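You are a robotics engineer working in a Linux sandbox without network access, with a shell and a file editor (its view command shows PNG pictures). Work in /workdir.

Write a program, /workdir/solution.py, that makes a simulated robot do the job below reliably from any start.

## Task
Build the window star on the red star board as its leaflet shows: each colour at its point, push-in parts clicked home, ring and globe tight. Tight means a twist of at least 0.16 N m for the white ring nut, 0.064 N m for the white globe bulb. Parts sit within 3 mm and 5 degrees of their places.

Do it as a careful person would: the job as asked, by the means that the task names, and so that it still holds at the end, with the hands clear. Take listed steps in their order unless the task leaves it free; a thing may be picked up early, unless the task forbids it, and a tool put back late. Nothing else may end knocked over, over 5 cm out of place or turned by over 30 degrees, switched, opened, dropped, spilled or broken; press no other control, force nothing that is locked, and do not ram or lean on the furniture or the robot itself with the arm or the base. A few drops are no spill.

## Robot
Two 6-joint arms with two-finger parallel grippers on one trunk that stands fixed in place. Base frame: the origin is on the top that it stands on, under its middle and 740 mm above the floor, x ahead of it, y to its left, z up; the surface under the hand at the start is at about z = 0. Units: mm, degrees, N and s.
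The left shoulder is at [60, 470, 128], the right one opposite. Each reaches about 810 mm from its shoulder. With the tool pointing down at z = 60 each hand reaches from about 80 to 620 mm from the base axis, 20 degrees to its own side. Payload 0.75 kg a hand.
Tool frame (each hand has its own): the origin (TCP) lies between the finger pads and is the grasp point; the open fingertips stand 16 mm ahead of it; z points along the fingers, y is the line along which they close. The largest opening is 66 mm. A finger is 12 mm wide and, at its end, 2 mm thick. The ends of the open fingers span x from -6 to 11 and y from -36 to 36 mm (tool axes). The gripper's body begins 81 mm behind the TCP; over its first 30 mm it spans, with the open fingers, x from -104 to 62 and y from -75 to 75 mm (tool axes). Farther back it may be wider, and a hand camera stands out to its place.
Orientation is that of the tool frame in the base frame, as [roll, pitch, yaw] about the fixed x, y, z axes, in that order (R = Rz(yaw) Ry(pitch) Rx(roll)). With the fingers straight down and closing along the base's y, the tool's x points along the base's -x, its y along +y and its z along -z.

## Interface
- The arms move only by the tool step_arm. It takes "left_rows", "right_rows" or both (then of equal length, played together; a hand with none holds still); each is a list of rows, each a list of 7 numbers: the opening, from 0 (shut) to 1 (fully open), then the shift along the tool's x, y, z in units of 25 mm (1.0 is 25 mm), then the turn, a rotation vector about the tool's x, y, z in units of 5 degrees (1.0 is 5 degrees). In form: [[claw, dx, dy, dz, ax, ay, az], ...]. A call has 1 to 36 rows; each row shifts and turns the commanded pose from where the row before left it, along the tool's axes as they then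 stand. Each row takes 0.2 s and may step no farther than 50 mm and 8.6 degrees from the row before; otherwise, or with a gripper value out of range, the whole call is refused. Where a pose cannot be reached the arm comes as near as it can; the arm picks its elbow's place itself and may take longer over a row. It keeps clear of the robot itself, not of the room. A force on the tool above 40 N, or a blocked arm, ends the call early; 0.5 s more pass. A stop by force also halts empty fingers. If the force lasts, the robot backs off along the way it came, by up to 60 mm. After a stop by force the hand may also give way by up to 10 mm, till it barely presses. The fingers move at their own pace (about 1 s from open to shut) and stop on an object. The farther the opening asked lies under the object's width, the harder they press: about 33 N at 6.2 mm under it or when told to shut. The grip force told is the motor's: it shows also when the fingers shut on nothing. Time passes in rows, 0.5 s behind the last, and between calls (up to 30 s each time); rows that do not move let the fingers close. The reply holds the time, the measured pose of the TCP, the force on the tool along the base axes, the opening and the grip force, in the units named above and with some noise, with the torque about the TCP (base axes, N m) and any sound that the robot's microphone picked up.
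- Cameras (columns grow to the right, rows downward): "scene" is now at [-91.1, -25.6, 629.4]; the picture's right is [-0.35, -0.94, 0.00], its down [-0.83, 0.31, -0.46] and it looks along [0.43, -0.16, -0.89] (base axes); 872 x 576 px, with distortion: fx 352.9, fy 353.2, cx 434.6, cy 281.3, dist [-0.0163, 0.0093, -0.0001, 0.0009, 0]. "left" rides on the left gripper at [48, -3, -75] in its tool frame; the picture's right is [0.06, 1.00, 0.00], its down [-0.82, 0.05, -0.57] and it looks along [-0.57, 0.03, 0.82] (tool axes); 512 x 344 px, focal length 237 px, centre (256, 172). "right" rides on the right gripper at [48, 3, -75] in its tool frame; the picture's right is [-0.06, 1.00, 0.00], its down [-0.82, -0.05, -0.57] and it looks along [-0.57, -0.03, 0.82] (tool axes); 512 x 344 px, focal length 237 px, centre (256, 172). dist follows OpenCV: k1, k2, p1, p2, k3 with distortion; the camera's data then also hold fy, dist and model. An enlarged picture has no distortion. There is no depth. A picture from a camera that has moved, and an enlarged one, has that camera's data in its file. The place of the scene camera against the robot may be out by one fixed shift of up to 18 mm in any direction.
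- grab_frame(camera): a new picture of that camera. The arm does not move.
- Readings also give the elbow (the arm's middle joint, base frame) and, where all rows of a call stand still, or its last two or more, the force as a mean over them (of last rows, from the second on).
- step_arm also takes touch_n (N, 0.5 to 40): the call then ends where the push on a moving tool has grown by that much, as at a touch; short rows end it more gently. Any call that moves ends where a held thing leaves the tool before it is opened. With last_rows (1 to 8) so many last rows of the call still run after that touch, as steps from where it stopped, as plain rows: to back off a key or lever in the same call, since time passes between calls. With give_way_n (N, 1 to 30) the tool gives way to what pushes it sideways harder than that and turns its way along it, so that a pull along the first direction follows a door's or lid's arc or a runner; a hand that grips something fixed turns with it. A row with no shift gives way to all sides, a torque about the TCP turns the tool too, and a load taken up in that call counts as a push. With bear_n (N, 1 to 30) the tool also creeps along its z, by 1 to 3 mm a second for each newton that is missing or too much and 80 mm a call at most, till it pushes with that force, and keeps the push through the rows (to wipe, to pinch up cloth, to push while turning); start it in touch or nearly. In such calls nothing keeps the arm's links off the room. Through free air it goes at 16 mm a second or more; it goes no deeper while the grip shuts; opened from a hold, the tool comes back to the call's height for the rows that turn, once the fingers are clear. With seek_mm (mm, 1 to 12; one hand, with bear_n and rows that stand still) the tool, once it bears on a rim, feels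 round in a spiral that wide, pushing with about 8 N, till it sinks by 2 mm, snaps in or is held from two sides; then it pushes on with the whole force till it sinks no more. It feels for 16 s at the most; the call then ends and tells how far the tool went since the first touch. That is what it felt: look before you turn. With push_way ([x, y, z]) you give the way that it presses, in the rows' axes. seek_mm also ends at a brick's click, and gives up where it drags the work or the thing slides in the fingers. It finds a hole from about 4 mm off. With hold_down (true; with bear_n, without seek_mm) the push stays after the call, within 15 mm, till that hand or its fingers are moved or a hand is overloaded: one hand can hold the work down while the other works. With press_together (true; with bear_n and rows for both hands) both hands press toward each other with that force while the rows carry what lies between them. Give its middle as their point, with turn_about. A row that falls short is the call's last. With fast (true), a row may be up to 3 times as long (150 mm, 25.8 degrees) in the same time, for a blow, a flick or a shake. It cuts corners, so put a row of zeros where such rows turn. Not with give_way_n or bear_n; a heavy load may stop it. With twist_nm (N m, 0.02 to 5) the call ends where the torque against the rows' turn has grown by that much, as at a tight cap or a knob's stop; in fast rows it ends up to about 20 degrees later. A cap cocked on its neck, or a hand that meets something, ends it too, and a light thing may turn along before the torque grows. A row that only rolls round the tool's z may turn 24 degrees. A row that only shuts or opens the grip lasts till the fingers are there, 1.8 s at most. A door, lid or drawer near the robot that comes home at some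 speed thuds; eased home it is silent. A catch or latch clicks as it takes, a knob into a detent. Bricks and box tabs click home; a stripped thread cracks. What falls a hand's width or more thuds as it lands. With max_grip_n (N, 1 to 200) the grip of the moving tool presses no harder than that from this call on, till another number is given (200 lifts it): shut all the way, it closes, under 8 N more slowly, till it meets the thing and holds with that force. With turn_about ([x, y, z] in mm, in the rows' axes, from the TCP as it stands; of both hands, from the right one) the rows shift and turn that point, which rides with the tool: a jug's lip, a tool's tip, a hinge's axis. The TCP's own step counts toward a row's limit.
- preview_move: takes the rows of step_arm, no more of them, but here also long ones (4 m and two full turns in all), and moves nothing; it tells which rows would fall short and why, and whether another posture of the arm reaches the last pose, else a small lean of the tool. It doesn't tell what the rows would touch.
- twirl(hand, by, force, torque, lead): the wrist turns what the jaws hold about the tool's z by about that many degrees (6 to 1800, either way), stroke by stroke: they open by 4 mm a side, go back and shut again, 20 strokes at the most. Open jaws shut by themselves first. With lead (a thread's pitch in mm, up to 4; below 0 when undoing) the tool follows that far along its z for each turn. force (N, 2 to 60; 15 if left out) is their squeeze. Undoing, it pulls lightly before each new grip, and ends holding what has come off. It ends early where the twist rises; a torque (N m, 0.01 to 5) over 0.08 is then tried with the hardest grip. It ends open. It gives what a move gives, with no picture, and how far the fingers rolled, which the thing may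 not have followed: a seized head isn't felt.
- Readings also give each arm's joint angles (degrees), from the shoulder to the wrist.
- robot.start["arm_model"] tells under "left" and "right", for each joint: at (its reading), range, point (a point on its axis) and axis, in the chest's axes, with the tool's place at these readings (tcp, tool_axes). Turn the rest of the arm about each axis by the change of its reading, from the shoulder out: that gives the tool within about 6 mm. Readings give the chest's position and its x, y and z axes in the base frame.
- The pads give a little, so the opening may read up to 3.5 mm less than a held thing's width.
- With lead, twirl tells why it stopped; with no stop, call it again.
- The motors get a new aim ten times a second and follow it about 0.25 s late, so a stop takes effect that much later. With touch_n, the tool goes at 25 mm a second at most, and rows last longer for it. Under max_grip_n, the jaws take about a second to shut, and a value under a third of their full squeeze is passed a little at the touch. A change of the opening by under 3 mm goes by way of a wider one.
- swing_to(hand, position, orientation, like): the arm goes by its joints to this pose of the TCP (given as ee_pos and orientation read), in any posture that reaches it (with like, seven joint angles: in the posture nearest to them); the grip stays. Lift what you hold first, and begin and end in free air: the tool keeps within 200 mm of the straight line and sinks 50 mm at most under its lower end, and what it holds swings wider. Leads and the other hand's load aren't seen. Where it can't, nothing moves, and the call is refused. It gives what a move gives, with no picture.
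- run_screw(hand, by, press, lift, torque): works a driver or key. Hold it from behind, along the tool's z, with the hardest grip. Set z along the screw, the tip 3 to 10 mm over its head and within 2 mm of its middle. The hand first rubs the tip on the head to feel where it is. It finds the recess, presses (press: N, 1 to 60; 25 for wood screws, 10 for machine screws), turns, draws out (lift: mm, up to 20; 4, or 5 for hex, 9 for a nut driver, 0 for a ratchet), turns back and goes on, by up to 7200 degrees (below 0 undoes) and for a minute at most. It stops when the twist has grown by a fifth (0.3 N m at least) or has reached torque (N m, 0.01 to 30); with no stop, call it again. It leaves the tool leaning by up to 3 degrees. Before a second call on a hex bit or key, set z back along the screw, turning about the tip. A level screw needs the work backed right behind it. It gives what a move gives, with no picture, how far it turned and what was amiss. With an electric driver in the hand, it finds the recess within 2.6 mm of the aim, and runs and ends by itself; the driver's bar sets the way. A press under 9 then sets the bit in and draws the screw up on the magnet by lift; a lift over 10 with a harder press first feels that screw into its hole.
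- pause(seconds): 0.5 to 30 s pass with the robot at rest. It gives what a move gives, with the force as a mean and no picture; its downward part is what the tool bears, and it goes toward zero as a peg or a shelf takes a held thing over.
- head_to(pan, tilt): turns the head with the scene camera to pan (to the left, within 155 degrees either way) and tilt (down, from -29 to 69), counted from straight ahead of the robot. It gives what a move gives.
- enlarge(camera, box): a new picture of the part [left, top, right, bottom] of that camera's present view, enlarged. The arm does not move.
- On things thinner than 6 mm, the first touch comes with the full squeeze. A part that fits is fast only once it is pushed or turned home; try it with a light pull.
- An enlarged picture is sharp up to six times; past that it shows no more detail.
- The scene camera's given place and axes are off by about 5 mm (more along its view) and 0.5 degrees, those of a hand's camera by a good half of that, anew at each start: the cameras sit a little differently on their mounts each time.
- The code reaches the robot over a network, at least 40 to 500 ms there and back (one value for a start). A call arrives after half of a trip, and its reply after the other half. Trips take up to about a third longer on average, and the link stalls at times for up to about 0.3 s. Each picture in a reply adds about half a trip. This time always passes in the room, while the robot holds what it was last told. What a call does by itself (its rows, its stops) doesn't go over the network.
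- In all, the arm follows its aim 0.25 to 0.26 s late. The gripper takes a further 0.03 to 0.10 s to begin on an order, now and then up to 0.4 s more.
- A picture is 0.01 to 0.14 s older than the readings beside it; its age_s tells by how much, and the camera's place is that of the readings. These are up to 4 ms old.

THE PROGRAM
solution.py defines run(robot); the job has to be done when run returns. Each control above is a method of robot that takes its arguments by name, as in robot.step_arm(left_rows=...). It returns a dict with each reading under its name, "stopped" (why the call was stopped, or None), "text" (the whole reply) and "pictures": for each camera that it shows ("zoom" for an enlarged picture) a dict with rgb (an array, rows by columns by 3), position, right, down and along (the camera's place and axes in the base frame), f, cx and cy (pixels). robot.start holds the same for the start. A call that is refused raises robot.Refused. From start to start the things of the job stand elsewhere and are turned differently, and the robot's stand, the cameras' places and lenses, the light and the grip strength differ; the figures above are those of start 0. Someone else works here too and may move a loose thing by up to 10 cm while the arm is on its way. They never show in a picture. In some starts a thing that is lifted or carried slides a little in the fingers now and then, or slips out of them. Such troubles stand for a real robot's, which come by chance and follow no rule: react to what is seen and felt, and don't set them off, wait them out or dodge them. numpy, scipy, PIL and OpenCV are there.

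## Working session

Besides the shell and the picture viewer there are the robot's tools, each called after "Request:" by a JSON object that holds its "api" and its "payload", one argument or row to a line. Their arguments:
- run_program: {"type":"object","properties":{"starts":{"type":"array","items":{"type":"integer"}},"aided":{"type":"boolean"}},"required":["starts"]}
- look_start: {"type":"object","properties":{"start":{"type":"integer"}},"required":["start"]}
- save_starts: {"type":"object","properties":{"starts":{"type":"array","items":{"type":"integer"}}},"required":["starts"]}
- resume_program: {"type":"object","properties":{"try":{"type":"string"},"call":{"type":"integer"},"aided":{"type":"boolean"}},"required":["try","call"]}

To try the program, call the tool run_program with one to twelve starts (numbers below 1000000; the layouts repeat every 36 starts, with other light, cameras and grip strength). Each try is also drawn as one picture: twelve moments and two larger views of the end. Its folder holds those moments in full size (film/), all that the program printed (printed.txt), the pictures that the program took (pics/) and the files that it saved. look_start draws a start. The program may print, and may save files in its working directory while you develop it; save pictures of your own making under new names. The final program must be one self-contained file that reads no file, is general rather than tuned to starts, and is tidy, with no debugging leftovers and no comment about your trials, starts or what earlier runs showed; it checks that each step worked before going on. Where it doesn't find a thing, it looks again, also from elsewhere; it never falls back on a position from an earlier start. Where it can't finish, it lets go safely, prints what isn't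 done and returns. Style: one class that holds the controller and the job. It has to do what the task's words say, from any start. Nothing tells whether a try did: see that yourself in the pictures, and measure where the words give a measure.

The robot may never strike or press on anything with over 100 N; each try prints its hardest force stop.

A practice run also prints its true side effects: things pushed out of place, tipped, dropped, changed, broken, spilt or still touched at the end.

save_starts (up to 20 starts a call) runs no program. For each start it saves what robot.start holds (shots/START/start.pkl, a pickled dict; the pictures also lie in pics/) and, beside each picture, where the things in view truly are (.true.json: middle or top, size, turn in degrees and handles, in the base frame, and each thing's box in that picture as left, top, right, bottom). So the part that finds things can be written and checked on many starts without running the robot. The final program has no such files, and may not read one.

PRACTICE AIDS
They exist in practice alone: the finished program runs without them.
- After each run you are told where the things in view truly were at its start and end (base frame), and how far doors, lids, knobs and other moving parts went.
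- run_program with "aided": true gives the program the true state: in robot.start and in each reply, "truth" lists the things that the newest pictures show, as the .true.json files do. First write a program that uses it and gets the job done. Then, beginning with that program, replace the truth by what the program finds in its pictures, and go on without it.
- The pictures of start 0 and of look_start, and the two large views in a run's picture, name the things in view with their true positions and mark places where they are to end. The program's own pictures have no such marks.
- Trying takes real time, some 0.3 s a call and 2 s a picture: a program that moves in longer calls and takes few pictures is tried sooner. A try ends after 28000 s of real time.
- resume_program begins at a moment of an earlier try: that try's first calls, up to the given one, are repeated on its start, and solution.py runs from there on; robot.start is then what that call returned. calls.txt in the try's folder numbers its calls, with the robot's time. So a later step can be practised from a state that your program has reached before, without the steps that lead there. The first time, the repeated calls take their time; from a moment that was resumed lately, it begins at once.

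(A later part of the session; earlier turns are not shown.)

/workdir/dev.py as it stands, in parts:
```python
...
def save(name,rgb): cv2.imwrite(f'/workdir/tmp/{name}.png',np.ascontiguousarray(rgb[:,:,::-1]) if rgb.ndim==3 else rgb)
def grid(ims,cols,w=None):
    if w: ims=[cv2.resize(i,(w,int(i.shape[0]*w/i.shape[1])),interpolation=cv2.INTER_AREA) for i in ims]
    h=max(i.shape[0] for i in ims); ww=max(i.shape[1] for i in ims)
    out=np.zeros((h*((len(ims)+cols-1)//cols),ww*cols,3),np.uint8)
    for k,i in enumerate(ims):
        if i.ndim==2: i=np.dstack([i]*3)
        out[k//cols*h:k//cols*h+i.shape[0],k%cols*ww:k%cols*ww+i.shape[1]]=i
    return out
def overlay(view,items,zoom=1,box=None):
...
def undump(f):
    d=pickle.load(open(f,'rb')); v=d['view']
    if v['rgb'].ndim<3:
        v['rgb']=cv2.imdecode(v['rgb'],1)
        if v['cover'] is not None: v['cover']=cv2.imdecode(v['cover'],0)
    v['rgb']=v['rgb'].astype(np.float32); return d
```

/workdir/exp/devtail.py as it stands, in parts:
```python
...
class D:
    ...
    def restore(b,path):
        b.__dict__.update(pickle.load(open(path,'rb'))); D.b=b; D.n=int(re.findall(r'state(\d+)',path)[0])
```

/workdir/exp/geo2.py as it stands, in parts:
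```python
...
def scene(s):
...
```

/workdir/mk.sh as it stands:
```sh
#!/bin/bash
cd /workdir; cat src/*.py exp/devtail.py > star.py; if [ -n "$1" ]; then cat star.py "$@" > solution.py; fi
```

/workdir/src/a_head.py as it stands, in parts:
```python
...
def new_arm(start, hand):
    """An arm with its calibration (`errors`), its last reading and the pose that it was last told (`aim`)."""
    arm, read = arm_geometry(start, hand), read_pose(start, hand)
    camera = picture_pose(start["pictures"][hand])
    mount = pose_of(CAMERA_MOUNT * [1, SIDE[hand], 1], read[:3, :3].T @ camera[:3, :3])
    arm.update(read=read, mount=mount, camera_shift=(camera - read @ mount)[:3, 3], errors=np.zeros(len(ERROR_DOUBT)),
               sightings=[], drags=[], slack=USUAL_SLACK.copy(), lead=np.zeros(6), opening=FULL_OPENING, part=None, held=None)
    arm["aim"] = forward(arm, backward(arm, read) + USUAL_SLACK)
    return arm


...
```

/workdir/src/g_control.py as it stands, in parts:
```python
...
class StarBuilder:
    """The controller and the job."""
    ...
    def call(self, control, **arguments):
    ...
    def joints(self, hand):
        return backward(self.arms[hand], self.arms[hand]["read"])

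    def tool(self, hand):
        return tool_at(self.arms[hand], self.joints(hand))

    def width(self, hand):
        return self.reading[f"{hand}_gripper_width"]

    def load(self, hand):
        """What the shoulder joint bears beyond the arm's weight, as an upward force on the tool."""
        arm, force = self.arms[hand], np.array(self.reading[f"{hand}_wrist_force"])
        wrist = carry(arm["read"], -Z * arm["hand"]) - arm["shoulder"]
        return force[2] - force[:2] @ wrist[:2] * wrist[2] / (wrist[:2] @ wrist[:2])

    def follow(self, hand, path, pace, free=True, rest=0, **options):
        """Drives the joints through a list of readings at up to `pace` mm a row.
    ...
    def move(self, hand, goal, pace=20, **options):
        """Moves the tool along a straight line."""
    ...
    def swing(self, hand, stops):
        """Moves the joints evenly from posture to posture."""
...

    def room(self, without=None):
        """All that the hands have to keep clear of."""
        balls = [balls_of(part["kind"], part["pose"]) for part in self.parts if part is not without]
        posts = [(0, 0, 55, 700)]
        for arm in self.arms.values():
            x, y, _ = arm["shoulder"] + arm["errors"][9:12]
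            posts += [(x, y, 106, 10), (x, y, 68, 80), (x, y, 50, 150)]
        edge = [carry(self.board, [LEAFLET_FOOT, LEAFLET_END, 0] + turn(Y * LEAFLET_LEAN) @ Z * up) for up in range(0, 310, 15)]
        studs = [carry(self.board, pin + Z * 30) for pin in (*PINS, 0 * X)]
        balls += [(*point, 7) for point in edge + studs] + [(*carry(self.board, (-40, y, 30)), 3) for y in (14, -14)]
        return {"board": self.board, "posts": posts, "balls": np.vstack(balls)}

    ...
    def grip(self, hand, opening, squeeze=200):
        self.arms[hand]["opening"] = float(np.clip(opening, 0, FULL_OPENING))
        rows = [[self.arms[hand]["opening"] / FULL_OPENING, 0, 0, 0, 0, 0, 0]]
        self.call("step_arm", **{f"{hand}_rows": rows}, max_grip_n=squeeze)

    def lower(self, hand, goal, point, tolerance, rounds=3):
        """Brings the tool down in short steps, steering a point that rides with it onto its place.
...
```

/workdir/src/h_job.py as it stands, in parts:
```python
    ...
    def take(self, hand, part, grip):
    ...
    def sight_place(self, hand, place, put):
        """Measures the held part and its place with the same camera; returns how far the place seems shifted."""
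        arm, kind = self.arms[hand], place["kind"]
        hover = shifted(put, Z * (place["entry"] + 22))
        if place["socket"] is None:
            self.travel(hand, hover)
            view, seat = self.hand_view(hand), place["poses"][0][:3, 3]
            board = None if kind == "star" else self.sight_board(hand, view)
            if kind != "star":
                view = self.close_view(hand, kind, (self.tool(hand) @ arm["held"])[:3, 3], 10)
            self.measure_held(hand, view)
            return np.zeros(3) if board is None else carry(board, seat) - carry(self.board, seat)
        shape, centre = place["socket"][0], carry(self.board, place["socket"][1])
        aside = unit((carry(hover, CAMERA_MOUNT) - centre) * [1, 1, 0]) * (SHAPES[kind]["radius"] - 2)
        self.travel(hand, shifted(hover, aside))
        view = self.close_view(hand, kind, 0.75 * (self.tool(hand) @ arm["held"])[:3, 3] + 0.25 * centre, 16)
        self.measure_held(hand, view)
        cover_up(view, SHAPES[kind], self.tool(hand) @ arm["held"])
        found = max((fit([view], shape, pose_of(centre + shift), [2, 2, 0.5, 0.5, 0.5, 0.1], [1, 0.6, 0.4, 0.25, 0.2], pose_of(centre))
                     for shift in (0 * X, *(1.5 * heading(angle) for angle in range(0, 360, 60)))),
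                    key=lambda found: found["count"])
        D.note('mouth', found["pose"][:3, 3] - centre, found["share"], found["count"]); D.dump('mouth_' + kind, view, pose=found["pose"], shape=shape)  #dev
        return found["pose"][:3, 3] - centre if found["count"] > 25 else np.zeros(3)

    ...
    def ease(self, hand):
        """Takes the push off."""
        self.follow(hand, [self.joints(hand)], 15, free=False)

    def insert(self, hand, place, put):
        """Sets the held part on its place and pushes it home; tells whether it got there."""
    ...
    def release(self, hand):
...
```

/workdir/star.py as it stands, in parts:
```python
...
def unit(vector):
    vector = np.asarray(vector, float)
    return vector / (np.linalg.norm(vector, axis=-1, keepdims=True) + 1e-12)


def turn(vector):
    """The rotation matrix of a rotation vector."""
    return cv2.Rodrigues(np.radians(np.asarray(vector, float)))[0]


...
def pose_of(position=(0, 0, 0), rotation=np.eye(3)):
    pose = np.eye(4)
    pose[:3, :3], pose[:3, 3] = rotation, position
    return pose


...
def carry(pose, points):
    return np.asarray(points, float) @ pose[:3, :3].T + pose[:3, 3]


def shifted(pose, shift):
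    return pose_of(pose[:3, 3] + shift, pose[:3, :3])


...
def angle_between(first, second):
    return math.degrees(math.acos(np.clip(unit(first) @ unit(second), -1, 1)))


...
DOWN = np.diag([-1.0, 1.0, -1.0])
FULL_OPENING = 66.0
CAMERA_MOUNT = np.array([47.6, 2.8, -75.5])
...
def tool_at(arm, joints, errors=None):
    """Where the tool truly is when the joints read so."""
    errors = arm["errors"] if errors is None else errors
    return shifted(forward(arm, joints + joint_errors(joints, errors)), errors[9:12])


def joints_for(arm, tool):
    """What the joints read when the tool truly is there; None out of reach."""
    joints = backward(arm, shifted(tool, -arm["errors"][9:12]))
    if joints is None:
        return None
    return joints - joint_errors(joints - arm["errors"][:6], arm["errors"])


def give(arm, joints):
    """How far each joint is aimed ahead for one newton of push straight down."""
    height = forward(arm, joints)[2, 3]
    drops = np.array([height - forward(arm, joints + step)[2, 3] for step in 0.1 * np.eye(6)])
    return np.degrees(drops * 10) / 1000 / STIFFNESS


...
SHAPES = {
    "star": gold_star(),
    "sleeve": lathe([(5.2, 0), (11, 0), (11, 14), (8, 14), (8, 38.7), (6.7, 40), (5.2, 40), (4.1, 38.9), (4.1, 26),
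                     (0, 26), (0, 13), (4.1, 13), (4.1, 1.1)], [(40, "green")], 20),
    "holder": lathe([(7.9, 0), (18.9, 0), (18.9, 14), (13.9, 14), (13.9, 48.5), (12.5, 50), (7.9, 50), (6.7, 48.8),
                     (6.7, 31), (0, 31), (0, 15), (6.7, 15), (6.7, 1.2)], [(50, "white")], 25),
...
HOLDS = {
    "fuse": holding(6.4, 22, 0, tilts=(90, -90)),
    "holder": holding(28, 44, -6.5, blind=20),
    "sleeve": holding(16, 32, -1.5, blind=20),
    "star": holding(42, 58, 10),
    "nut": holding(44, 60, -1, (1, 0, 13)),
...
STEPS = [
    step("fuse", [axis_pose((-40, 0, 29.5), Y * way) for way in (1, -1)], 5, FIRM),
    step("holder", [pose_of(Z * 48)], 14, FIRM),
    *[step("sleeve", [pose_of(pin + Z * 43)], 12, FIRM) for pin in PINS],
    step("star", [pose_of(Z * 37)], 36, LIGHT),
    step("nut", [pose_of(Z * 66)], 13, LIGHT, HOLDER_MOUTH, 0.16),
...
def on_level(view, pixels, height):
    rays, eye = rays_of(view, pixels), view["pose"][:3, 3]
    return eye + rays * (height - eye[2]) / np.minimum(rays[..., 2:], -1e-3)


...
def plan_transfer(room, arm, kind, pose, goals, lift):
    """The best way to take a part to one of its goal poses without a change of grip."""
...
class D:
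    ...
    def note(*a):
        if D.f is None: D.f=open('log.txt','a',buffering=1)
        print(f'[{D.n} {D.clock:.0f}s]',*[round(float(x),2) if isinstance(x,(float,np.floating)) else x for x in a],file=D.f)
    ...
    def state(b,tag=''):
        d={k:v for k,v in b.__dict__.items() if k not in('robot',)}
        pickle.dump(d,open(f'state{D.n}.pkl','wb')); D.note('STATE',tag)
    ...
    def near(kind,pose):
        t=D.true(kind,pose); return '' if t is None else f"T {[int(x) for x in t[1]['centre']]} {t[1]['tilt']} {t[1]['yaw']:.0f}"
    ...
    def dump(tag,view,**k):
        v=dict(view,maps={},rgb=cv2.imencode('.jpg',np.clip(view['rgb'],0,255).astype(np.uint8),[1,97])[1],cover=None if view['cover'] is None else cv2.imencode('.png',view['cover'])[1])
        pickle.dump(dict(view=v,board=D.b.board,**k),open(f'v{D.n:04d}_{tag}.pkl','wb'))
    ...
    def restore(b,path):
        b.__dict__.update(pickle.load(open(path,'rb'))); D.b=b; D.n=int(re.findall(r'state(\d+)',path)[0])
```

Request:
{"api": "resume_program", "payload": {
  "try": "015_start2",
  "call": 217,
  "aided": true
}}

```text
start 2: the program crashed; ended at 276 s after 0 calls; force stops 0; side effects: none; picture: runs/016_start2/film.png
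truly, at the start (base frame, mm): gold star middle [389.0, 194.0, 19.0], turned -80.0 degrees; silver reflector cup middle [267.0, -398.0, 18.0], turned 180.0 degrees; silver reflector cup middle [199.0, -285.0, 7.0], turned -73.0 degrees; silver reflector cup middle [487.0, -564.0, 7.0], turned 27.0 degrees; silver reflector cup middle [181.0, -410.0, 7.0], turned 148.0 degrees; silver reflector cup middle [430.0, -244.0, 18.0], turned 70.0 degrees; glass fuse middle [184.0, -161.0, 3.0], turned 98.0 degrees; white lamp holder middle [262.0, -473.0, 36.0], turned 163.0 degrees; white ring nut middle [367.0, -334.0, 17.0], turned -15.0 degrees; white globe bulb middle [294.0, -576.0, 30.0], turned -159.0 degrees; green lamp sleeve middle [321.0, -266.0, 31.0], turned -11.0 degrees; yellow push-in bulb middle [451.0, -301.0, 38.0], turned -92.0 degrees; green lamp sleeve middle [317.0, -477.0, 31.0], turned -163.0 degrees; red push-in bulb middle [226.0, -203.0, 27.0], turned -170.0 degrees; green lamp sleeve middle [282.0, -337.0, 31.0], turned 135.0 degrees; blue push-in bulb middle [516.0, -365.0, 38.0], turned 139.0 degrees
truly, at the end (base frame, mm): gold star middle [366.0, -92.0, 45.0], turned 127.0 degrees; silver reflector cup middle [267.0, -398.0, 18.0], turned 180.0 degrees; silver reflector cup middle [199.0, -285.0, 7.0], turned -73.0 degrees; silver reflector cup middle [181.0, -410.0, 7.0], turned 148.0 degrees; silver reflector cup middle [430.0, -244.0, 18.0], turned 70.0 degrees; white lamp holder middle [373.0, -85.0, 48.0], turned -149.0 degrees; white ring nut middle [373.0, -85.0, 65.0], turned -27.0 degrees; white globe bulb middle [294.0, -576.0, 30.0], turned -159.0 degrees; green lamp sleeve middle [321.0, -266.0, 31.0], turned -11.0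 degrees; yellow push-in bulb middle [451.0, -301.0, 38.0], turned -92.0 degrees; green lamp sleeve middle [317.0, -477.0, 31.0], turned -163.0 degrees; red push-in bulb middle [226.0, -203.0, 27.0], turned -170.0 degrees; green lamp sleeve middle [315.0, -43.0, 43.0], turned 171.0 degrees; blue push-in bulb middle [315.0, -43.0, 78.0], turned -160.0 degrees; green lamp sleeve middle [433.0, -354.0, 31.0], turned -34.0 degrees; orange push-in bulb middle [370.0, -541.0, 27.0], turned -106.0 degrees
Traceback (most recent call last):
  File "solution.py", line 1323, in run
    t=D.true('nut',part['pose']); c[2]=t[0][2]
                                       ~^^^
TypeError: 'NoneType' object is not subscriptable
```

```bash
cd /workdir && sed -i "s/D.b=b; D.n=int/D.b=b; D.last_truth=b.robot.start.get('truth') or b.reading.get('truth') or []; D.n=int/" exp/devtail.py && ./mk.sh exp/e10.py
```

```text
(no output)
```

Request:
{"api": "resume_program", "payload": {
  "try": "015_start2",
  "call": 217,
  "aided": true
}}

```text
start 2: the program ran to its end; ended at 434 s after 97 calls; force stops 0; side effects: none; picture: runs/017_start2/film.png
truly, at the start (base frame, mm): gold star middle [389.0, 194.0, 19.0], turned -80.0 degrees; silver reflector cup middle [267.0, -398.0, 18.0], turned 180.0 degrees; silver reflector cup middle [199.0, -285.0, 7.0], turned -73.0 degrees; silver reflector cup middle [487.0, -564.0, 7.0], turned 27.0 degrees; silver reflector cup middle [181.0, -410.0, 7.0], turned 148.0 degrees; silver reflector cup middle [430.0, -244.0, 18.0], turned 70.0 degrees; glass fuse middle [184.0, -161.0, 3.0], turned 98.0 degrees; white lamp holder middle [262.0, -473.0, 36.0], turned 163.0 degrees; white ring nut middle [367.0,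 -334.0, 17.0], turned -15.0 degrees; white globe bulb middle [294.0, -576.0, 30.0], turned -159.0 degrees; green lamp sleeve middle [321.0, -266.0, 31.0], turned -11.0 degrees; yellow push-in bulb middle [451.0, -301.0, 38.0], turned -92.0 degrees; green lamp sleeve middle [317.0, -477.0, 31.0], turned -163.0 degrees; red push-in bulb middle [226.0, -203.0, 27.0], turned -170.0 degrees; green lamp sleeve middle [282.0, -337.0, 31.0], turned 135.0 degrees; blue push-in bulb middle [516.0, -365.0, 38.0], turned 139.0 degrees
truly, at the end (base frame, mm): gold star middle [365.0, -91.0, 45.0], turned 125.0 degrees; silver reflector cup middle [267.0, -398.0, 18.0], turned 180.0 degrees; silver reflector cup middle [199.0, -285.0, 7.0], turned -73.0 degrees; silver reflector cup middle [181.0, -410.0, 7.0], turned 148.0 degrees; silver reflector cup middle [430.0, -244.0, 18.0], turned 70.0 degrees; white lamp holder middle [373.0, -85.0, 48.0], turned -152.0 degrees; white ring nut middle [373.0, -85.0, 59.0], turned -53.0 degrees; white globe bulb middle [294.0, -576.0, 30.0], turned -159.0 degrees; green lamp sleeve middle [321.0, -266.0, 31.0], turned -11.0 degrees; yellow push-in bulb middle [451.0, -301.0, 38.0], turned -92.0 degrees; green lamp sleeve middle [317.0, -477.0, 31.0], turned -163.0 degrees; red push-in bulb middle [226.0, -203.0, 27.0], turned -170.0 degrees; green lamp sleeve middle [316.0, -42.0, 43.0], turned 170.0 degrees; blue push-in bulb middle [316.0, -41.0, 78.0], turned -161.0 degrees; green lamp sleeve middle [433.0, -354.0, 31.0], turned -34.0 degrees; orange push-in bulb middle [370.0, -541.0, 27.0], turned -106.0 degrees
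```

```bash
cd /workdir; grep -v 'lower' runs/017_start2/log.txt | cut -c1-170 | sed 's/  */ /g' | head -120
```

```text
[223 288s] GRIP 44.1 12.6 [-0.17, 0.11, 0.07] T [373, -85, 65] 0 -26
[224 291s] -128.87 -129.51 [-0.09 0.2 -0.19] 5.22 44.1 [-0.07, 0.0, 0.11] T [373, -85, 65] 0 -57
[225 292s] -97.87 -98.3 [ 0.01 0.4 -0.38] 5.8 44.1 [-0.02, 0.08, 0.08] T [373, -85, 65] 0 -88
[226 294s] -66.87 -67.69 [ 0. 0.79 -0.47] 3.6 44.1 [-0.01, -0.03, 0.12] T [373, -85, 65] 0 -119
[227 295s] -35.87 -36.68 [ 0.3 0.79 -0.78] 5.56 44.1 [-0.1, -0.02, 0.1] T [373, -85, 64] 0 -150
[228 297s] -4.87 -5.34 [ 0.51 0.69 -0.87] 2.6 44.1 [0.19, -0.07, 0.09] T [373, -85, 64] 0 179
[229 298s] 26.13 25.21 [ 0.72 0.2 -1.07] 3.29 44.1 [-0.02, -0.03, 0.12] T [373, -85, 64] 0 148
[230 300s] 57.13 56.46 [ 0.72 -0. -1.18] 2.22 44.1 [0.18, -0.14, 0.11] T [373, -85, 64] 0 117
[231 301s] 88.13 87.36 [ 0.62 -0.1 -1.39] 5.08 44.1 [0.09, -0.09, 0.1] T [373, -85, 64] 0 86
[232 303s] 119.13 118.25 [ 0.52 -0.3 -1.59] 3.83 44.1 [0.15, -0.25, 0.11] T [373, -85, 63] 0 55
[233 304s] 150.13 149.62 [ 0.01 -0.1 -2. ] 4.41 44.1 [0.09, -0.18, 0.13] T [373, -85, 63] 0 24
[242 322s] GRIP 44.1 11.8 [0.14, -0.14, -0.01] T [373, -86, 63] 0 24
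[243 325s] -129.36 -129.77 [ 0. 0.1 -0.2] 5.17 44.1 [0.19, -0.09, 0.1] T [373, -85, 63] 0 -7
[244 326s] -98.36 -98.74 [ 0. 0.1 -0.4] 3.53 44.1 [0.24, -0.16, 0.11] T [373, -85, 63] 0 -38
[245 328s] -67.36 -67.68 [ 0.31 -0.1 -0.59] 4.12 43.9 [0.21, -0.06, 0.1] T [373, -85, 63] 0 -69
[246 329s] -36.36 -36.77 [ 0.21 -0.2 -0.8 ] 5.36 43.9 [0.14, -0.11, 0.11] T [373, -86, 63] 0 -100
[247 330s] -5.36 -5.62 [ 0.11 -0.1 -1.1 ] 4.74 43.9 [0.24, 0.0, 0.09] T [373, -86, 62] 0 -131
[248 332s] 25.64 25.49 [-0.39 -0.29 -1.51] 4.26 43.7 [0.24, -0.08, 0.11] T [373, -85, 62] 0 -163
[249 334s] 56.64 56.28 [-0.5 0. -1.71] 3.48 43.7 [0.29, -0.12, 0.09] T [373, -85, 62] 0 166
[250 335s] 87.64 87.3 [-0.4 0.2 -1.91] 2.31 43.6 [0.26, -0.09, 0.1] T [373, -85, 62] 0 135
[251 337s] 118.64 118.2 [-0.3 0.4 -2.11] 1.3 43.6 [0.24, -0.16, 0.09] T [373, -86, 62] 0 104
[252 338s] 149.64 149.31 [-0.19 0.51 -2.41] 3.07 43.6 [0.21, 0.08, 0.1] T [373, -86, 62] 0 73
[261 356s] GRIP 43.0 13.0 [-0.13, 0.0, 0.02] T [373, -86, 62] 0 72
[262 358s] -129.06 -129.16 [ 0. 0. -0.2] 7.19 42.9 [0.08, 0.06, 0.07] T [373, -86, 61] 0 41
[263 360s] -98.06 -98.66 [ 0.01 -0.1 -0.39] 5.65 42.9 [0.1, -0.08, 0.11] T [373, -86, 61] 0 11
[264 362s] -67.06 -67.36 [ 0.01 -0.2 -0.7 ] 7.1 42.9 [0.03, 0.0, 0.08] T [373, -86, 61] 0 -20
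[265 363s] -36.06 -36.32 [ 0.01 -0.09 -0.8 ] 7.34 42.9 [0.16, -0.09, 0.09] T [373, -86, 61] 0 -51
[266 364s] -5.06 -5.46 [-0.1 -0.1 -1. ] 4.67 42.9 [0.16, -0.09, 0.1] T [373, -86, 61] 0 -82
[267 366s] 25.94 25.54 [-0.1 0.01 -1.21] 4.66 42.9 [0.15, -0.02, 0.13] T [373, -86, 61] 0 -113
[268 367s] 56.94 56.57 [-0.3 0.3 -1.3] 6.2 42.9 [0.26, -0.11, 0.11] T [373, -85, 60] 0 -144
[269 369s] 87.94 87.48 [-0.2 0.41 -1.41] 5.93 42.9 [0.19, -0.11, 0.14] T [373, -85, 60] 0 -175
[270 370s] 118.94 118.57 [-0.1 0.41 -1.61] 4.94 42.9 [0.18, -0.19, 0.11] T [373, -85, 60] 0 154
[271 372s] 149.94 149.37 [-0. 0.31 -1.72] 5.36 42.9 [0.03, -0.08, 0.07] T [373, -85, 60] 0 123
[280 390s] GRIP 44.2 12.6 [0.02, -0.08, -0.04] T [373, -85, 60] 0 123
[281 392s] -129.28 -129.63 [-0. -0.2 -0.21] 6.31 44.2 [-0.08, -0.04, 0.08] T [373, -85, 60] 0 92
[282 393s] -98.28 -98.91 [ 0.01 -0.5 -0.41] 5.4 44.2 [0.11, -0.12, 0.06] T [373, -85, 60] 0 62
[283 395s] -67.28 -67.63 [-0.09 -0.6 -0.6 ] 4.46 44.2 [0.21, -0.23, 0.09] T [373, -85, 59] 0 30
[284 396s] -36.28 -36.86 [-0.18 -0.69 -0.81] 5.45 44.2 [0.2, -0.2, 0.1] T [373, -85, 59] 0 0
[285 398s] -5.28 -5.97 [-0.59 -0.7 -0.92] 6.72 44.2 [-0.09, -0.06, 0.19] T [373, -85, 59] 0 -31
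[286 399s] > step_arm {'stopped': 'stopped in row 4 (right hand): the torque grew by the amount asked; the commanded pose is now the measured one', 'stopped in row 4 (r
[286 399s] STOP stopped in row 4 (right hand): the torque grew by the amount asked; the commanded pose is now the measured one
[286 399s] 25.72 16.56 [-0.89 -0.9 -2.23] 0.14 43.0 [-0.18, 0.04, -0.33] T [373, -85, 59] 0 -40
[286 399s] STATE tight
[288 402s] 15 17.56 16.57 [-0.89 -0.8 -2.13] 43.0 [0.04, -0.13, 0.18] T [373, -85, 59] 0 -40 T [373, -85, 48] 0 -149
[289 403s] 15 18.56 17.43 [-0.89 -0.79 -2.13] 43.0 [0.08, -0.11, 0.16] T [373, -85, 59] 0 -41 T [373, -85, 48] 0 -150
[290 404s] 15 19.56 18.14 [-0.79 -0.69 -2.13] 43.0 [-0.03, -0.1, 0.25] T [373, -85, 59] 0 -42 T [373, -85, 48] 0 -151
[291 405s] 15 20.56 18.88 [-0.79 -0.39 -2.12] 43.0 [-0.01, 0.05, 0.42] T [373, -85, 59] 0 -42 T [373, -85, 48] 0 -152
[292 406s] 15 21.56 19.93 [-0.99 -0.59 -2.13] 43.0 [0.12, -0.04, 0.4] T [373, -85, 59] 0 -42 T [373, -85, 48] 0 -152
[293 408s] 15 22.56 20.53 [-0.99 -0.49 -2.13] 43.0 [-0.09, 0.04, 0.47] T [373, -85, 59] 0 -43 T [373, -85, 48] 0 -152
[294 409s] 15 26.56 24.82 [-0.99 -0.4 -2.22] 43.6 [-0.08, 0.01, 0.46] T [373, -85, 59] 0 -43 T [373, -85, 48] 0 -152
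[295 410s] 15 30.56 28.39 [-1.49 -0.59 -2.32] 43.8 [-0.12, 0.03, 0.45] T [373, -85, 59] 0 -43 T [373, -85, 48] 0 -152
[296 412s] 15 34.56 33.21 [-2.4 -0.3 -2.23] 43.8 [0.07, 0.0, 0.3] T [373, -85, 59] 0 -44 T [373, -85, 48] 0 -152
[297 413s] 15 38.56 37.33 [-3.92 -0.1 -2.24] 43.2 [0.06, 0.13, 0.35] T [373, -85, 59] 1 -44 T [373, -85, 48] 1 -152
[298 414s] 15 42.56 41.12 [-5.13 0.19 -2.14] 42.8 [-0.04, 0.09, 0.4] T [373, -85, 59] 1 -44 T [373, -85, 48] 1 -152
[299 415s] 15 46.56 45.28 [-4.93 0.49 -2.23] 42.9 [-0.16, 0.1, 0.17] T [373, -85, 59] 1 -44 T [373, -85, 48] 1 -152
[301 417s] 33 47.56 45.81 [-4.83 0.49 -2.23] 42.5 [-0.01, 0.15, 0.44] T [373, -85, 59] 0 -44 T [373, -85, 48] 0 -152
[302 419s] 33 48.56 46.71 [-4.53 0.49 -2.33] 42.5 [0.05, 0.09, 0.45] T [373, -85, 59] 0 -44 T [373, -85, 48] 0 -152
[303 420s] 33 49.56 47.72 [-4.33 0.49 -2.33] 42.5 [0.01, 0.13, 0.48] T [373, -85, 59] 0 -44 T [373, -85, 48] 0 -152
[304 421s] 33 50.56 48.67 [-4.04 0.49 -2.34] 42.5 [0.11, -0.02, 0.51] T [373, -85, 59] 0 -44 T [373, -85, 48] 0 -152
[305 422s] 33 51.56 49.58 [-3.93 0.29 -2.15] 42.5 [-0.04, -0.07, 0.47] T [373, -85, 59] 0 -45 T [373, -85, 48] 0 -152
[306 424s] 33 52.56 50.51 [-3.83 0.29 -2.13] 42.5 [0.03, -0.09, 0.57] T [373, -85, 59] 0 -45 T [373, -85, 48] 0 -152
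[307 425s] 33 56.56 54.64 [-3.13 0.39 -2.24] 42.6 [0.01, -0.03, 0.68] T [373, -85, 59] 0 -47 T [373, -85, 48] 0 -152
[308 426s] 33 60.56 58.24 [-3.73 0.59 -2.44] 42.6 [0.07, 0.0, 0.69] T [373, -85, 59] 0 -48 T [373, -85, 48] 0 -152
[309 427s] 33 64.56 62.8 [-5.25 1.38 -2.64] 42.4 [-0.06, 0.17, 0.54] T [373, -85, 59] 0 -48 T [373, -85, 48] 0 -152
[310 429s] 33 68.56 66.11 [-5.46 1.67 -2.63] 42.2 [0.07, 0.17, 0.95] T [373, -85, 59] 0 -51 T [373, -85, 48] 0 -152
[311 430s] 33 72.56 69.63 [-5.17 2.17 -2.34] 42.4 [0.19, 0.05, 1.01] T [373, -85, 59] 0 -53 T [373, -85, 48] 0 -152
[312 431s] 33 76.56 74.94 [-6.39 3.26 -2.12] 41.5 [0.01, 0.08, 0.51] T [373, -85, 59] 0 -54 T [373, -85, 48] 0 -152
[314 434s] STATE 
```

```bash
cd /workdir && python - <<'E'
from dev import *
ims=[]
import star as S
for f in ('v0201_mouth_nut','v0175_mouth_blue','v0018_look_fuse','v0031_held_fuse'):
    d=undump(f'runs/015_start2/{f}.pkl'); v=d['view']; print(v['rgb'].shape)
    if v['cover'] is not None: v['rgb'][v['cover']>0]*=.6
    ims.append(overlay(v,[(d.get('shape') or S.SHAPES['fuse'],d['pose'])]))
save('a',grid(ims,2,560))
E
```

```text
(344, 512, 3)
(344, 512, 3)
(344, 512, 3)
(344, 512, 3)
```

View /workdir/tmp/a.png

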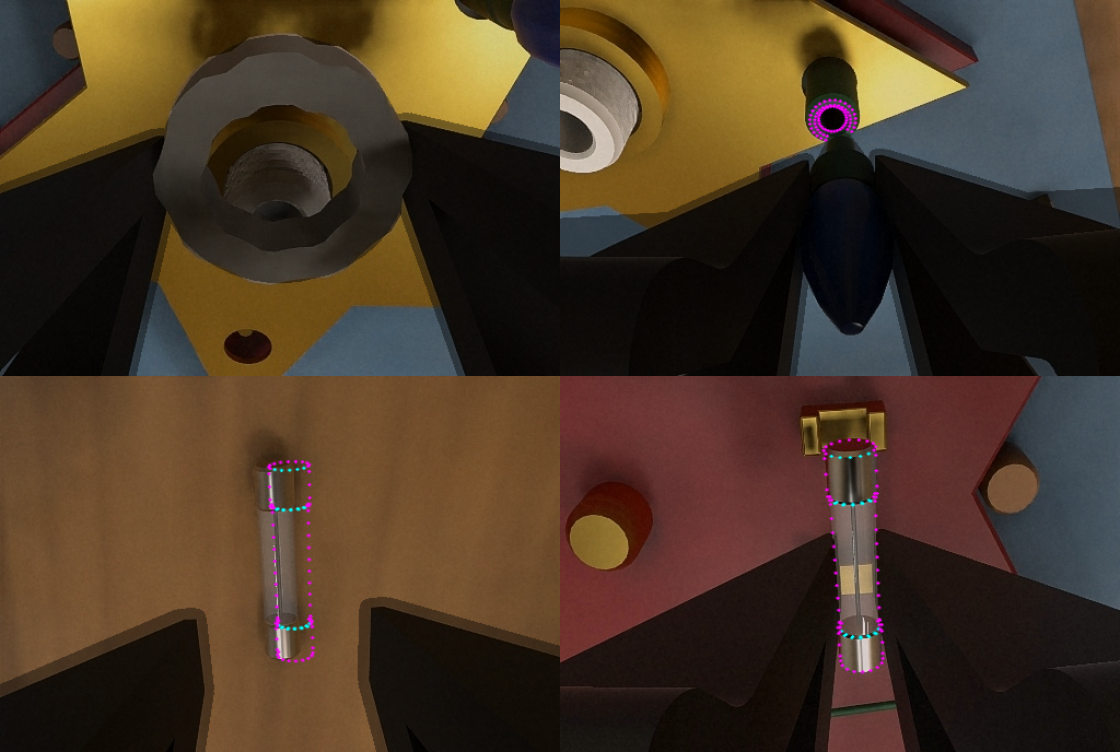

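```bash
cd /workdir
python - <<'E'
s=open('/workdir/src/h_job.py').read()
s=s.replace("aside = unit((carry(hover, CAMERA_MOUNT) - centre) * [1, 1, 0]) * (SHAPES[kind][\"radius\"] - 2)","aside = unit((centre - carry(hover, CAMERA_MOUNT)) * [1, 1, 0]) * (1.6 * SHAPES[kind][\"radius\"] - 11)")
open('/workdir/src/h_job.py','w').write(s)
s=open('/workdir/src/g_control.py').read()
s=s.replace('''    def room(self''','''    def roll(self, hand, degrees, pace, rest=0, **options):
        """Turns the last joint alone; tells whether a twist stopped it."""
        arm, count = self.arms[hand], max(math.ceil(abs(degrees) / pace), 1)
        rows = [[arm["opening"] / FULL_OPENING, 0, 0, 0, 0, 0, angle / 5] for angle in [degrees / count] * count + [0] * rest]
        stopped = self.call("step_arm", **{f"{hand}_rows": rows}, **options)["stopped"]
        arm["aim"] = arm["read"] if stopped else arm["aim"] @ pose_of(0 * X, turn(Z * degrees))
        return bool(stopped)

    def room(self''')
open('/workdir/src/g_control.py','w').write(s)
E
cat > exp/e11.py <<'E'
def run(robot):
    b=StarBuilder.__new__(StarBuilder); b.robot=robot; D.restore(b,'/workdir/runs/017_start2/state314.pkl'); hand='right'; arm=b.arms[hand]
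    for place in (STEPS[-1],):
        kind=place['kind']; part=[p for p in b.parts if p['kind']==kind][0]
        plan=plan_transfer(b.room(part),b.arms[hand],kind,part['pose'],[b.board@p for p in place['poses']],place['entry']+22)
        D.note('PLAN',kind,plan['cost'],angle_between(plan['put'][:3,2],-Z))
        b.take(hand,part,plan['grip']); ok=b.insert(hand,place,plan['put']); b.release(hand); D.note('DONE',ok,D.near(kind,part['pose'])); D.state(b,kind)
    pinch=HOLDS['globe']['pinch']; c=carry(part['pose'],Z*10)
    q=joints_for(arm,pose_of(c+Z*10,DOWN)); q[5]=-160; T=tool_at(arm,q)
    arm['opening']=54; b.swing(hand,[joints_for(arm,shifted(T,Z*30))]); b.move(hand,shifted(T,Z*16)); b.lower(hand,T,pinch,1,1)
    for stroke in range(6):
        b.grip(hand,0,10); q=b.joints(hand); tight=False
        D.note('GRIP',b.width(hand),b.reading['right_finger_force'],b.reading['right_moment'],D.near('globe',part['pose']))
        b.follow(hand,[q+give(arm,q)*3],48,free=False)
        for k in range(4):
            tight=b.roll(hand,78,10,twist_nm=.1)
            D.note(tight,b.joints(hand)[5],b.tool(hand)[:3,3]-T[:3,3],b.load(hand),b.width(hand),b.reading['right_moment'][2],D.near('globe',part['pose']))
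            if tight: break
        if tight:
            D.state(b,'tight')
            for g in (10,20,33):
              b.grip(hand,0,g)
              for k in range(6):
                b.roll(hand,.6 if k<3 and g==10 else 4,10,rest=2)
                D.note(g,b.joints(hand)[5],b.tool(hand)[:3,3]-T[:3,3],b.width(hand),b.reading['right_moment'][2],D.near('globe',part['pose']),D.near('holder',b.board@pose_of(Z*48)))
        b.ease(hand); b.grip(hand,54)
        if tight: break
        b.roll(hand,-160-b.joints(hand)[5],23); D.note('back',b.tool(hand)[:3,3]-T[:3,3])
    b.move(hand,shifted(b.tool(hand),Z*40))
E
./mk.sh exp/e11.py; tail -1 runs/017_start2/calls.txt
```

```text
314 433.5 s step_arm
```

Request:
{"api": "resume_program", "payload": {
  "try": "017_start2",
  "call": 314,
  "aided": true
}}

```text
start 2: the program crashed; ended at 438 s after 1 calls; force stops 0; side effects: none; picture: runs/018_start2/film.png
truly, at the start (base frame, mm): gold star middle [389.0, 194.0, 19.0], turned -80.0 degrees; silver reflector cup middle [267.0, -398.0, 18.0], turned 180.0 degrees; silver reflector cup middle [199.0, -285.0, 7.0], turned -73.0 degrees; silver reflector cup middle [487.0, -564.0, 7.0], turned 27.0 degrees; silver reflector cup middle [181.0, -410.0, 7.0], turned 148.0 degrees; silver reflector cup middle [430.0, -244.0, 18.0], turned 70.0 degrees; glass fuse middle [184.0, -161.0, 3.0], turned 98.0 degrees; white lamp holder middle [262.0, -473.0, 36.0], turned 163.0 degrees; white ring nut middle [367.0, -334.0, 17.0], turned -15.0 degrees; white globe bulb middle [294.0, -576.0, 30.0], turned -159.0 degrees; green lamp sleeve middle [321.0, -266.0, 31.0], turned -11.0 degrees; yellow push-in bulb middle [451.0, -301.0, 38.0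], turned -92.0 degrees; green lamp sleeve middle [317.0, -477.0, 31.0], turned -163.0 degrees; red push-in bulb middle [226.0, -203.0, 27.0], turned -170.0 degrees; green lamp sleeve middle [282.0, -337.0, 31.0], turned 135.0 degrees; blue push-in bulb middle [516.0, -365.0, 38.0], turned 139.0 degrees
truly, at the end (base frame, mm): gold star middle [365.0, -91.0, 45.0], turned 125.0 degrees; silver reflector cup middle [267.0, -398.0, 18.0], turned 180.0 degrees; silver reflector cup middle [199.0, -285.0, 7.0], turned -73.0 degrees; silver reflector cup middle [487.0, -564.0, 7.0], turned 27.0 degrees; silver reflector cup middle [181.0, -410.0, 7.0], turned 148.0 degrees; silver reflector cup middle [430.0, -244.0, 18.0], turned 70.0 degrees; white lamp holder middle [373.0, -85.0, 48.0], turned -152.0 degrees; white ring nut middle [373.0, -85.0, 59.0], turned -53.0 degrees; white globe bulb middle [294.0, -576.0, 30.0], turned -159.0 degrees; green lamp sleeve middle [321.0, -266.0, 31.0], turned -11.0 degrees; yellow push-in bulb middle [451.0, -301.0, 38.0], turned -92.0 degrees; green lamp sleeve middle [317.0, -477.0, 31.0], turned -163.0 degrees; red push-in bulb middle [226.0, -203.0, 27.0], turned -170.0 degrees; green lamp sleeve middle [316.0, -42.0, 43.0], turned 170.0 degrees; blue push-in bulb middle [316.0, -41.0, 78.0], turned -161.0 degrees; green lamp sleeve middle [433.0, -354.0, 31.0], turned -34.0 degrees
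Traceback (most recent call last):
  File "solution.py", line 1332, in run
    b.take(hand,part,plan['grip']); ok=b.insert(hand,place,plan['put']); b.release(hand); D.note('DONE',ok,D.near(kind,part['pose'])); D.state(b,kind)
    ~~~~~~^^^^^^^^^^^^^^^^^^^^^^^^
  File "solution.py", line 1165, in take
    if not self.look_at(hand, part):
           ~~~~~~~~~~~~^^^^^^^^^^^^
  File "solution.py", line 1152, in look_at
    view = self.close_view(hand, kind, pose[:3, 3], 16)
  File "solution.py", line 1147, in close_view
    return self.hand_view(hand, centre, max(shape["high"], shape["radius"]) + margin)
           ~~~~~~~~~~~~~~^^^^^^^^^^^^^^^^^^^^^^^^^^^^^^^^^^^^^^^^^^^^^^^^^^^^^^^^^^^^
  File "solution.py", line 1059, in hand_view
    wide = make_view(self.robot.start["pictures"][hand], self.tool(hand) @ true_mount(arm))
                     ~~~~~~~~~~~~~~~~~~~~~~~~~~~~^^^^^^
KeyError: 'right'
```

```bash
cd /workdir; grep -v 'lower' runs/018_start2/log.txt | cut -c1-150 | sed 's/  */ /g' | head -120
```

```text
[314 0s] PLAN globe 5.75 35.0
```

```bash
cd /workdir && sed -i 's/make_view(self.robot.start\["pictures"\]\[hand\], /make_view(arm["picture"], /' src/g_control.py && sed -i 's/sightings=\[\], drags=\[\], /picture=start["pictures"][hand], sightings=[], drags=[], /' src/a_head.py && sed -i "s#^    for place in (STEPS#    arm['picture']=pickle.load(open('/workdir/shots/2/start.pkl','rb'))['pictures']['right']\n&#" exp/e11.py && ./mk.sh exp/e11.py
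```

```text
(no output)
```

Request:
{"api": "resume_program", "payload": {
  "try": "017_start2",
  "call": 314,
  "aided": true
}}

```text
start 2: the program ran to its end; ended at 569 s after 91 calls; force stops 0; side effects: none; picture: runs/019_start2/film.png
truly, at the start (base frame, mm): gold star middle [389.0, 194.0, 19.0], turned -80.0 degrees; silver reflector cup middle [267.0, -398.0, 18.0], turned 180.0 degrees; silver reflector cup middle [199.0, -285.0, 7.0], turned -73.0 degrees; silver reflector cup middle [487.0, -564.0, 7.0], turned 27.0 degrees; silver reflector cup middle [181.0, -410.0, 7.0], turned 148.0 degrees; silver reflector cup middle [430.0, -244.0, 18.0], turned 70.0 degrees; glass fuse middle [184.0, -161.0, 3.0], turned 98.0 degrees; white lamp holder middle [262.0, -473.0, 36.0], turned 163.0 degrees; white ring nut middle [367.0, -334.0, 17.0], turned -15.0 degrees; white globe bulb middle [294.0, -576.0, 30.0], turned -159.0 degrees; green lamp sleeve middle [321.0, -266.0, 31.0], turned -11.0 degrees; yellow push-in bulb middle [451.0, -301.0, 38.0], turned -92.0 degrees; green lamp sleeve middle [317.0, -477.0, 31.0], turned -163.0 degrees; red push-in bulb middle [226.0, -203.0, 27.0], turned -170.0 degrees; green lamp sleeve middle [282.0, -337.0, 31.0], turned 135.0 degrees; blue push-in bulb middle [516.0, -365.0, 38.0], turned 139.0 degrees
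truly, at the end (base frame, mm): gold star middle [364.0, -93.0, 46.0], turned 125.0 degrees; silver reflector cup middle [267.0, -398.0, 18.0], turned 180.0 degrees; silver reflector cup middle [199.0, -285.0, 7.0], turned -73.0 degrees; silver reflector cup middle [487.0, -564.0, 7.0], turned 27.0 degrees; silver reflector cup middle [181.0, -410.0, 7.0], turned 148.0 degrees; silver reflector cup middle [430.0, -244.0, 18.0], turned 70.0 degrees; white lamp holder middle [372.0, -87.0, 50.0], turned -152.0 degrees; white ring nut middle [371.0, -87.0, 61.0], turned -53.0 degrees; white globe bulb middle [370.0, -90.0, 89.0], turned -139.0 degrees; green lamp sleeve middle [321.0, -266.0, 31.0], turned -11.0 degrees; yellow push-in bulb middle [451.0, -301.0, 38.0], turned -92.0 degrees; green lamp sleeve middle [317.0, -477.0, 31.0], turned -163.0 degrees; red push-in bulb middle [226.0, -203.0, 27.0], turned -170.0 degrees; green lamp sleeve middle [316.0, -42.0, 43.0], turned 169.0 degrees; blue push-in bulb middle [316.0, -42.0, 78.0], turned -161.0 degrees; green lamp sleeve middle [433.0, -354.0, 31.0], turned -34.0 degrees
```

```bash
cd /workdir; grep -v 'lower' runs/019_start2/log.txt | cut -c1-150 | sed 's/  */ /g' | head -120
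```

```text
[314 0s] PLAN globe 5.75 35.0
[316 438s] look [ 4.94 -1.65 0.87 -0.26 -0.01 0.16] 0.75 err [ 4.9 -1.6 0.9] tilt 0/0
[324 448s] grip 37.4 [-0.26 0.42 -1.82 0.09 0.33 -0.2 ] err [ 4.9 -1.6 0.9] tilt 0/0
[328 459s] held [-0.38 -0.35 0.67 -0.18 -3.56 0.11] 0.6 err [0.2 0.4 0.8] tilt 2/2
[328 459s] mouth [-0.77 -0.21 0.42] 0.61 35.32
[340 473s] push 0.0 [ 0.08 0.48 10.27] -0.65 T [373, -85, 104] 4 34
[341 474s] push 0.0 [ 1.16 -1.59 8.61] 0.38 T [374, -86, 102] 4 33
[342 475s] push 0.0 [ 0.84 -0.38 7.4 ] 0.09 T [373, -85, 101] 4 33
[343 476s] push 0.0 [ 0.7 -0.23 6.51] 0.54 T [373, -85, 100] 3 33
[344 477s] push 0.0 [0.37 0.09 6.03] 0.98 T [373, -85, 100] 3 33
[345 478s] push 0.0 [0.69 0.49 4.75] 1.12 T [373, -84, 99] 3 33
[346 478s] push 0.0 [0.76 0.62 2.53] 0.47 T [373, -84, 96] 3 33
[347 479s] push 0.0 [0.59 0.4 0.03] 3.38 T [374, -84, 94] 1 33
[348 480s] push 0.0 [0.69 0.4 0.03] 5.94 T [374, -84, 94] 1 33
[351 484s] DONE True T [373, -84, 94] 1 33
[351 484s] STATE globe
[358 496s] GRIP 39.0 8.9 [-0.05, 0.07, 0.02] T [374, -84, 94] 1 33
[360 499s] False -82.23 [-0.93 0.63 -1.46] 7.03 39.0 0.13 T [373, -85, 93] 0 -44
[361 502s] False -4.11 [ 0.1 -0.46 -2.27] 5.68 39.0 0.07 T [372, -86, 93] 1 -122
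[362 504s] False 73.59 [ 1.12 -1.54 -3. ] 5.09 39.0 0.06 T [372, -85, 92] 1 160
[363 506s] False 151.55 [-0.18 -2.04 -4.01] 5.76 39.0 0.1 T [373, -85, 91] 0 82
[366 511s] back [-0.77 -2.64 -8.44]
[367 513s] GRIP 38.6 9.0 [0.03, 0.04, 0.06] T [373, -85, 91] 0 82
[369 516s] False -82.1 [-1.93 0.62 -9.3 ] 5.25 38.6 0.1 T [373, -86, 91] 1 5
[370 519s] False -4.17 [-0.68 -1.66 -9.93] 5.25 38.4 0.08 T [371, -88, 91] 3 -75
[371 521s] False 73.92 [ -1.27 -2.75 -12.86] 5.02 36.7 0.03 T [371, -87, 90] 2 -156
[372 523s] False 151.97 [ -2.26 -3.05 -14.17] 3.74 36.0 0.06 T [371, -87, 90] 2 125
[375 529s] back [ -3.16 -3.85 -17.21]
[376 531s] GRIP 35.5 8.6 [0.02, -0.2, -0.07] T [371, -87, 90] 2 125
[378 534s] False -82.45 [ -3.57 -2.08 -21.25] 3.31 35.2 0.11 T [371, -87, 89] 3 48
[379 536s] False -4.22 [ -2.84 -3.36 -22.37] 4.14 34.8 0.08 T [369, -89, 89] 5 -30
[380 539s] False 73.84 [ -2.41 -5.15 -24.71] 3.09 34.3 0.08 T [370, -88, 89] 4 -108
[381 541s] > step_arm {'stopped': 'stopped in row 6 (right hand): the torque grew by the amount asked; the commanded pose is now the measured one', 
[381 541s] True 124.74 [ -3.92 -5.25 -25.43] 0.2 34.1 -0.21 T [370, -89, 89] 5 -146
[381 541s] STATE tight
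[383 543s] 10 124.74 [ -3.82 -5.25 -25.43] 34.1 -0.04 T [370, -89, 89] 5 -146 T [372, -86, 49] 5 -151
[384 544s] 10 124.78 [ -3.81 -5.25 -25.42] 34.1 0.15 T [370, -89, 89] 5 -146 T [372, -86, 49] 5 -151
[385 546s] 10 125.31 [ -3.92 -5.45 -25.43] 34.1 0.11 T [369, -89, 89] 5 -147 T [372, -86, 49] 5 -152
[386 547s] 10 129.27 [ -3.92 -5.15 -25.43] 34.1 0.21 T [369, -89, 89] 5 -148 T [372, -86, 49] 5 -153
[387 548s] 10 132.66 [ -3.92 -4.95 -25.53] 34.1 0.35 T [369, -89, 89] 5 -148 T [372, -86, 49] 5 -153
[388 549s] 10 137.17 [ -4.11 -5.74 -25.63] 33.9 0.25 T [370, -88, 89] 5 -148 T [372, -86, 49] 5 -153
[390 551s] 20 140.27 [ -4.12 -5.95 -25.75] 33.5 0.64 T [370, -88, 89] 4 -148 T [372, -86, 49] 4 -153
[391 553s] 20 144.68 [ -4.62 -5.65 -25.75] 33.5 0.48 T [369, -89, 89] 5 -148 T [372, -86, 49] 5 -153
[392 554s] 20 148.74 [ -4.43 -4.75 -25.92] 33.3 0.41 T [369, -89, 89] 6 -148 T [372, -87, 50] 6 -153
[393 555s] 20 152.77 [ -4.45 -4.06 -25.93] 33.1 0.55 T [369, -90, 89] 6 -149 T [371, -87, 50] 6 -153
[394 556s] 20 156.43 [ -4.34 -4.06 -25.93] 33.1 0.61 T [369, -90, 89] 6 -149 T [371, -87, 50] 6 -153
[395 558s] 20 160.55 [ -4.54 -5.15 -25.55] 33.5 0.62 T [369, -90, 89] 6 -149 T [371, -87, 50] 6 -153
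[397 560s] 33 163.76 [ -4.74 -5.65 -25.57] 33.4 0.98 T [369, -90, 89] 6 -149 T [371, -87, 50] 6 -153
[398 561s] 33 168.38 [ -5.42 -6.44 -25.58] 33.1 0.69 T [369, -89, 89] 6 -149 T [371, -86, 50] 6 -153
[399 562s] 33 171.55 [ -5.33 -5.95 -25.98] 33.1 1.09 T [369, -89, 89] 5 -149 T [372, -86, 50] 5 -153
[400 564s] 33 172.87 [ -5.24 -5.75 -26.08] 33.1 1.29 T [369, -88, 89] 5 -149 T [372, -86, 50] 5 -153
[401 564s] 33 172.87 [ -5.24 -5.75 -26.08] 33.1 1.18 T [369, -88, 89] 5 -149 T [372, -86, 50] 5 -153
[402 565s] 33 172.91 [ -5.23 -5.75 -26.17] 33.1 1.14 T [369, -88, 89] 5 -149 T [372, -86, 50] 5 -153
```

```bash
cd /workdir
python - <<'E'
import sys; sys.path[:0]=['/workdir','/workdir/exp']
from geo2 import *
os.makedirs('data',exist_ok=True)
for s in (0,1,2,5,6,11):
    V,truth=scene(s)
    for v in V: v['rgb']=np.clip(v['rgb'],0,255).astype(np.uint8); v['maps']={}
    pickle.dump(dict(views=V,truth=truth,board=S.pose_of([372.5,-85,0])),open(f'data/s{s}.pkl','wb'))
    if s==6:
        for v in V: print(S.on_level(v,[436,288],10),v['f'],v['rgb'].shape)
        save('a',grid([v['rgb'] for v in V[1:]],3,600))
E
```

```text
0 [380.2  -86.05  10.09] [ 0.13 -0.12  0.5 ] 0.8589535687977298
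1 [365.47 -83.81  10.3 ] [ 0.32 -0.21 -0.05] 0.8638320962578284
2 [367.36 -84.9   12.22] [-0.11 -0.13  0.54] 0.8740069088621433
5 [381.98 -80.9    6.36] [-0.23 -0.28  0.2 ] 0.8796955954844804
6 [379.26 -81.05  13.05] [-0.07  0.11 -0.15] 0.8870506797713277
[365.26 -87.38  10.  ] 1095.5 (577, 872, 3)
[381.72 208.71  10.  ] 1088.3 (577, 872, 3)
[ 442.48 -332.19   10.  ] 1699.5 (577, 872, 3)
[ 441.93 -502.34   10.  ] 1695.8 (577, 872, 3)
[ 272.85 -302.91   10.  ] 1698.8 (577, 872, 3)
[ 273.09 -502.15   10.  ] 1683.8 (577, 872, 3)
11 [375.18 -85.77   8.9 ] [ 0.58 -0.   -0.07] 0.8522149737122158
```

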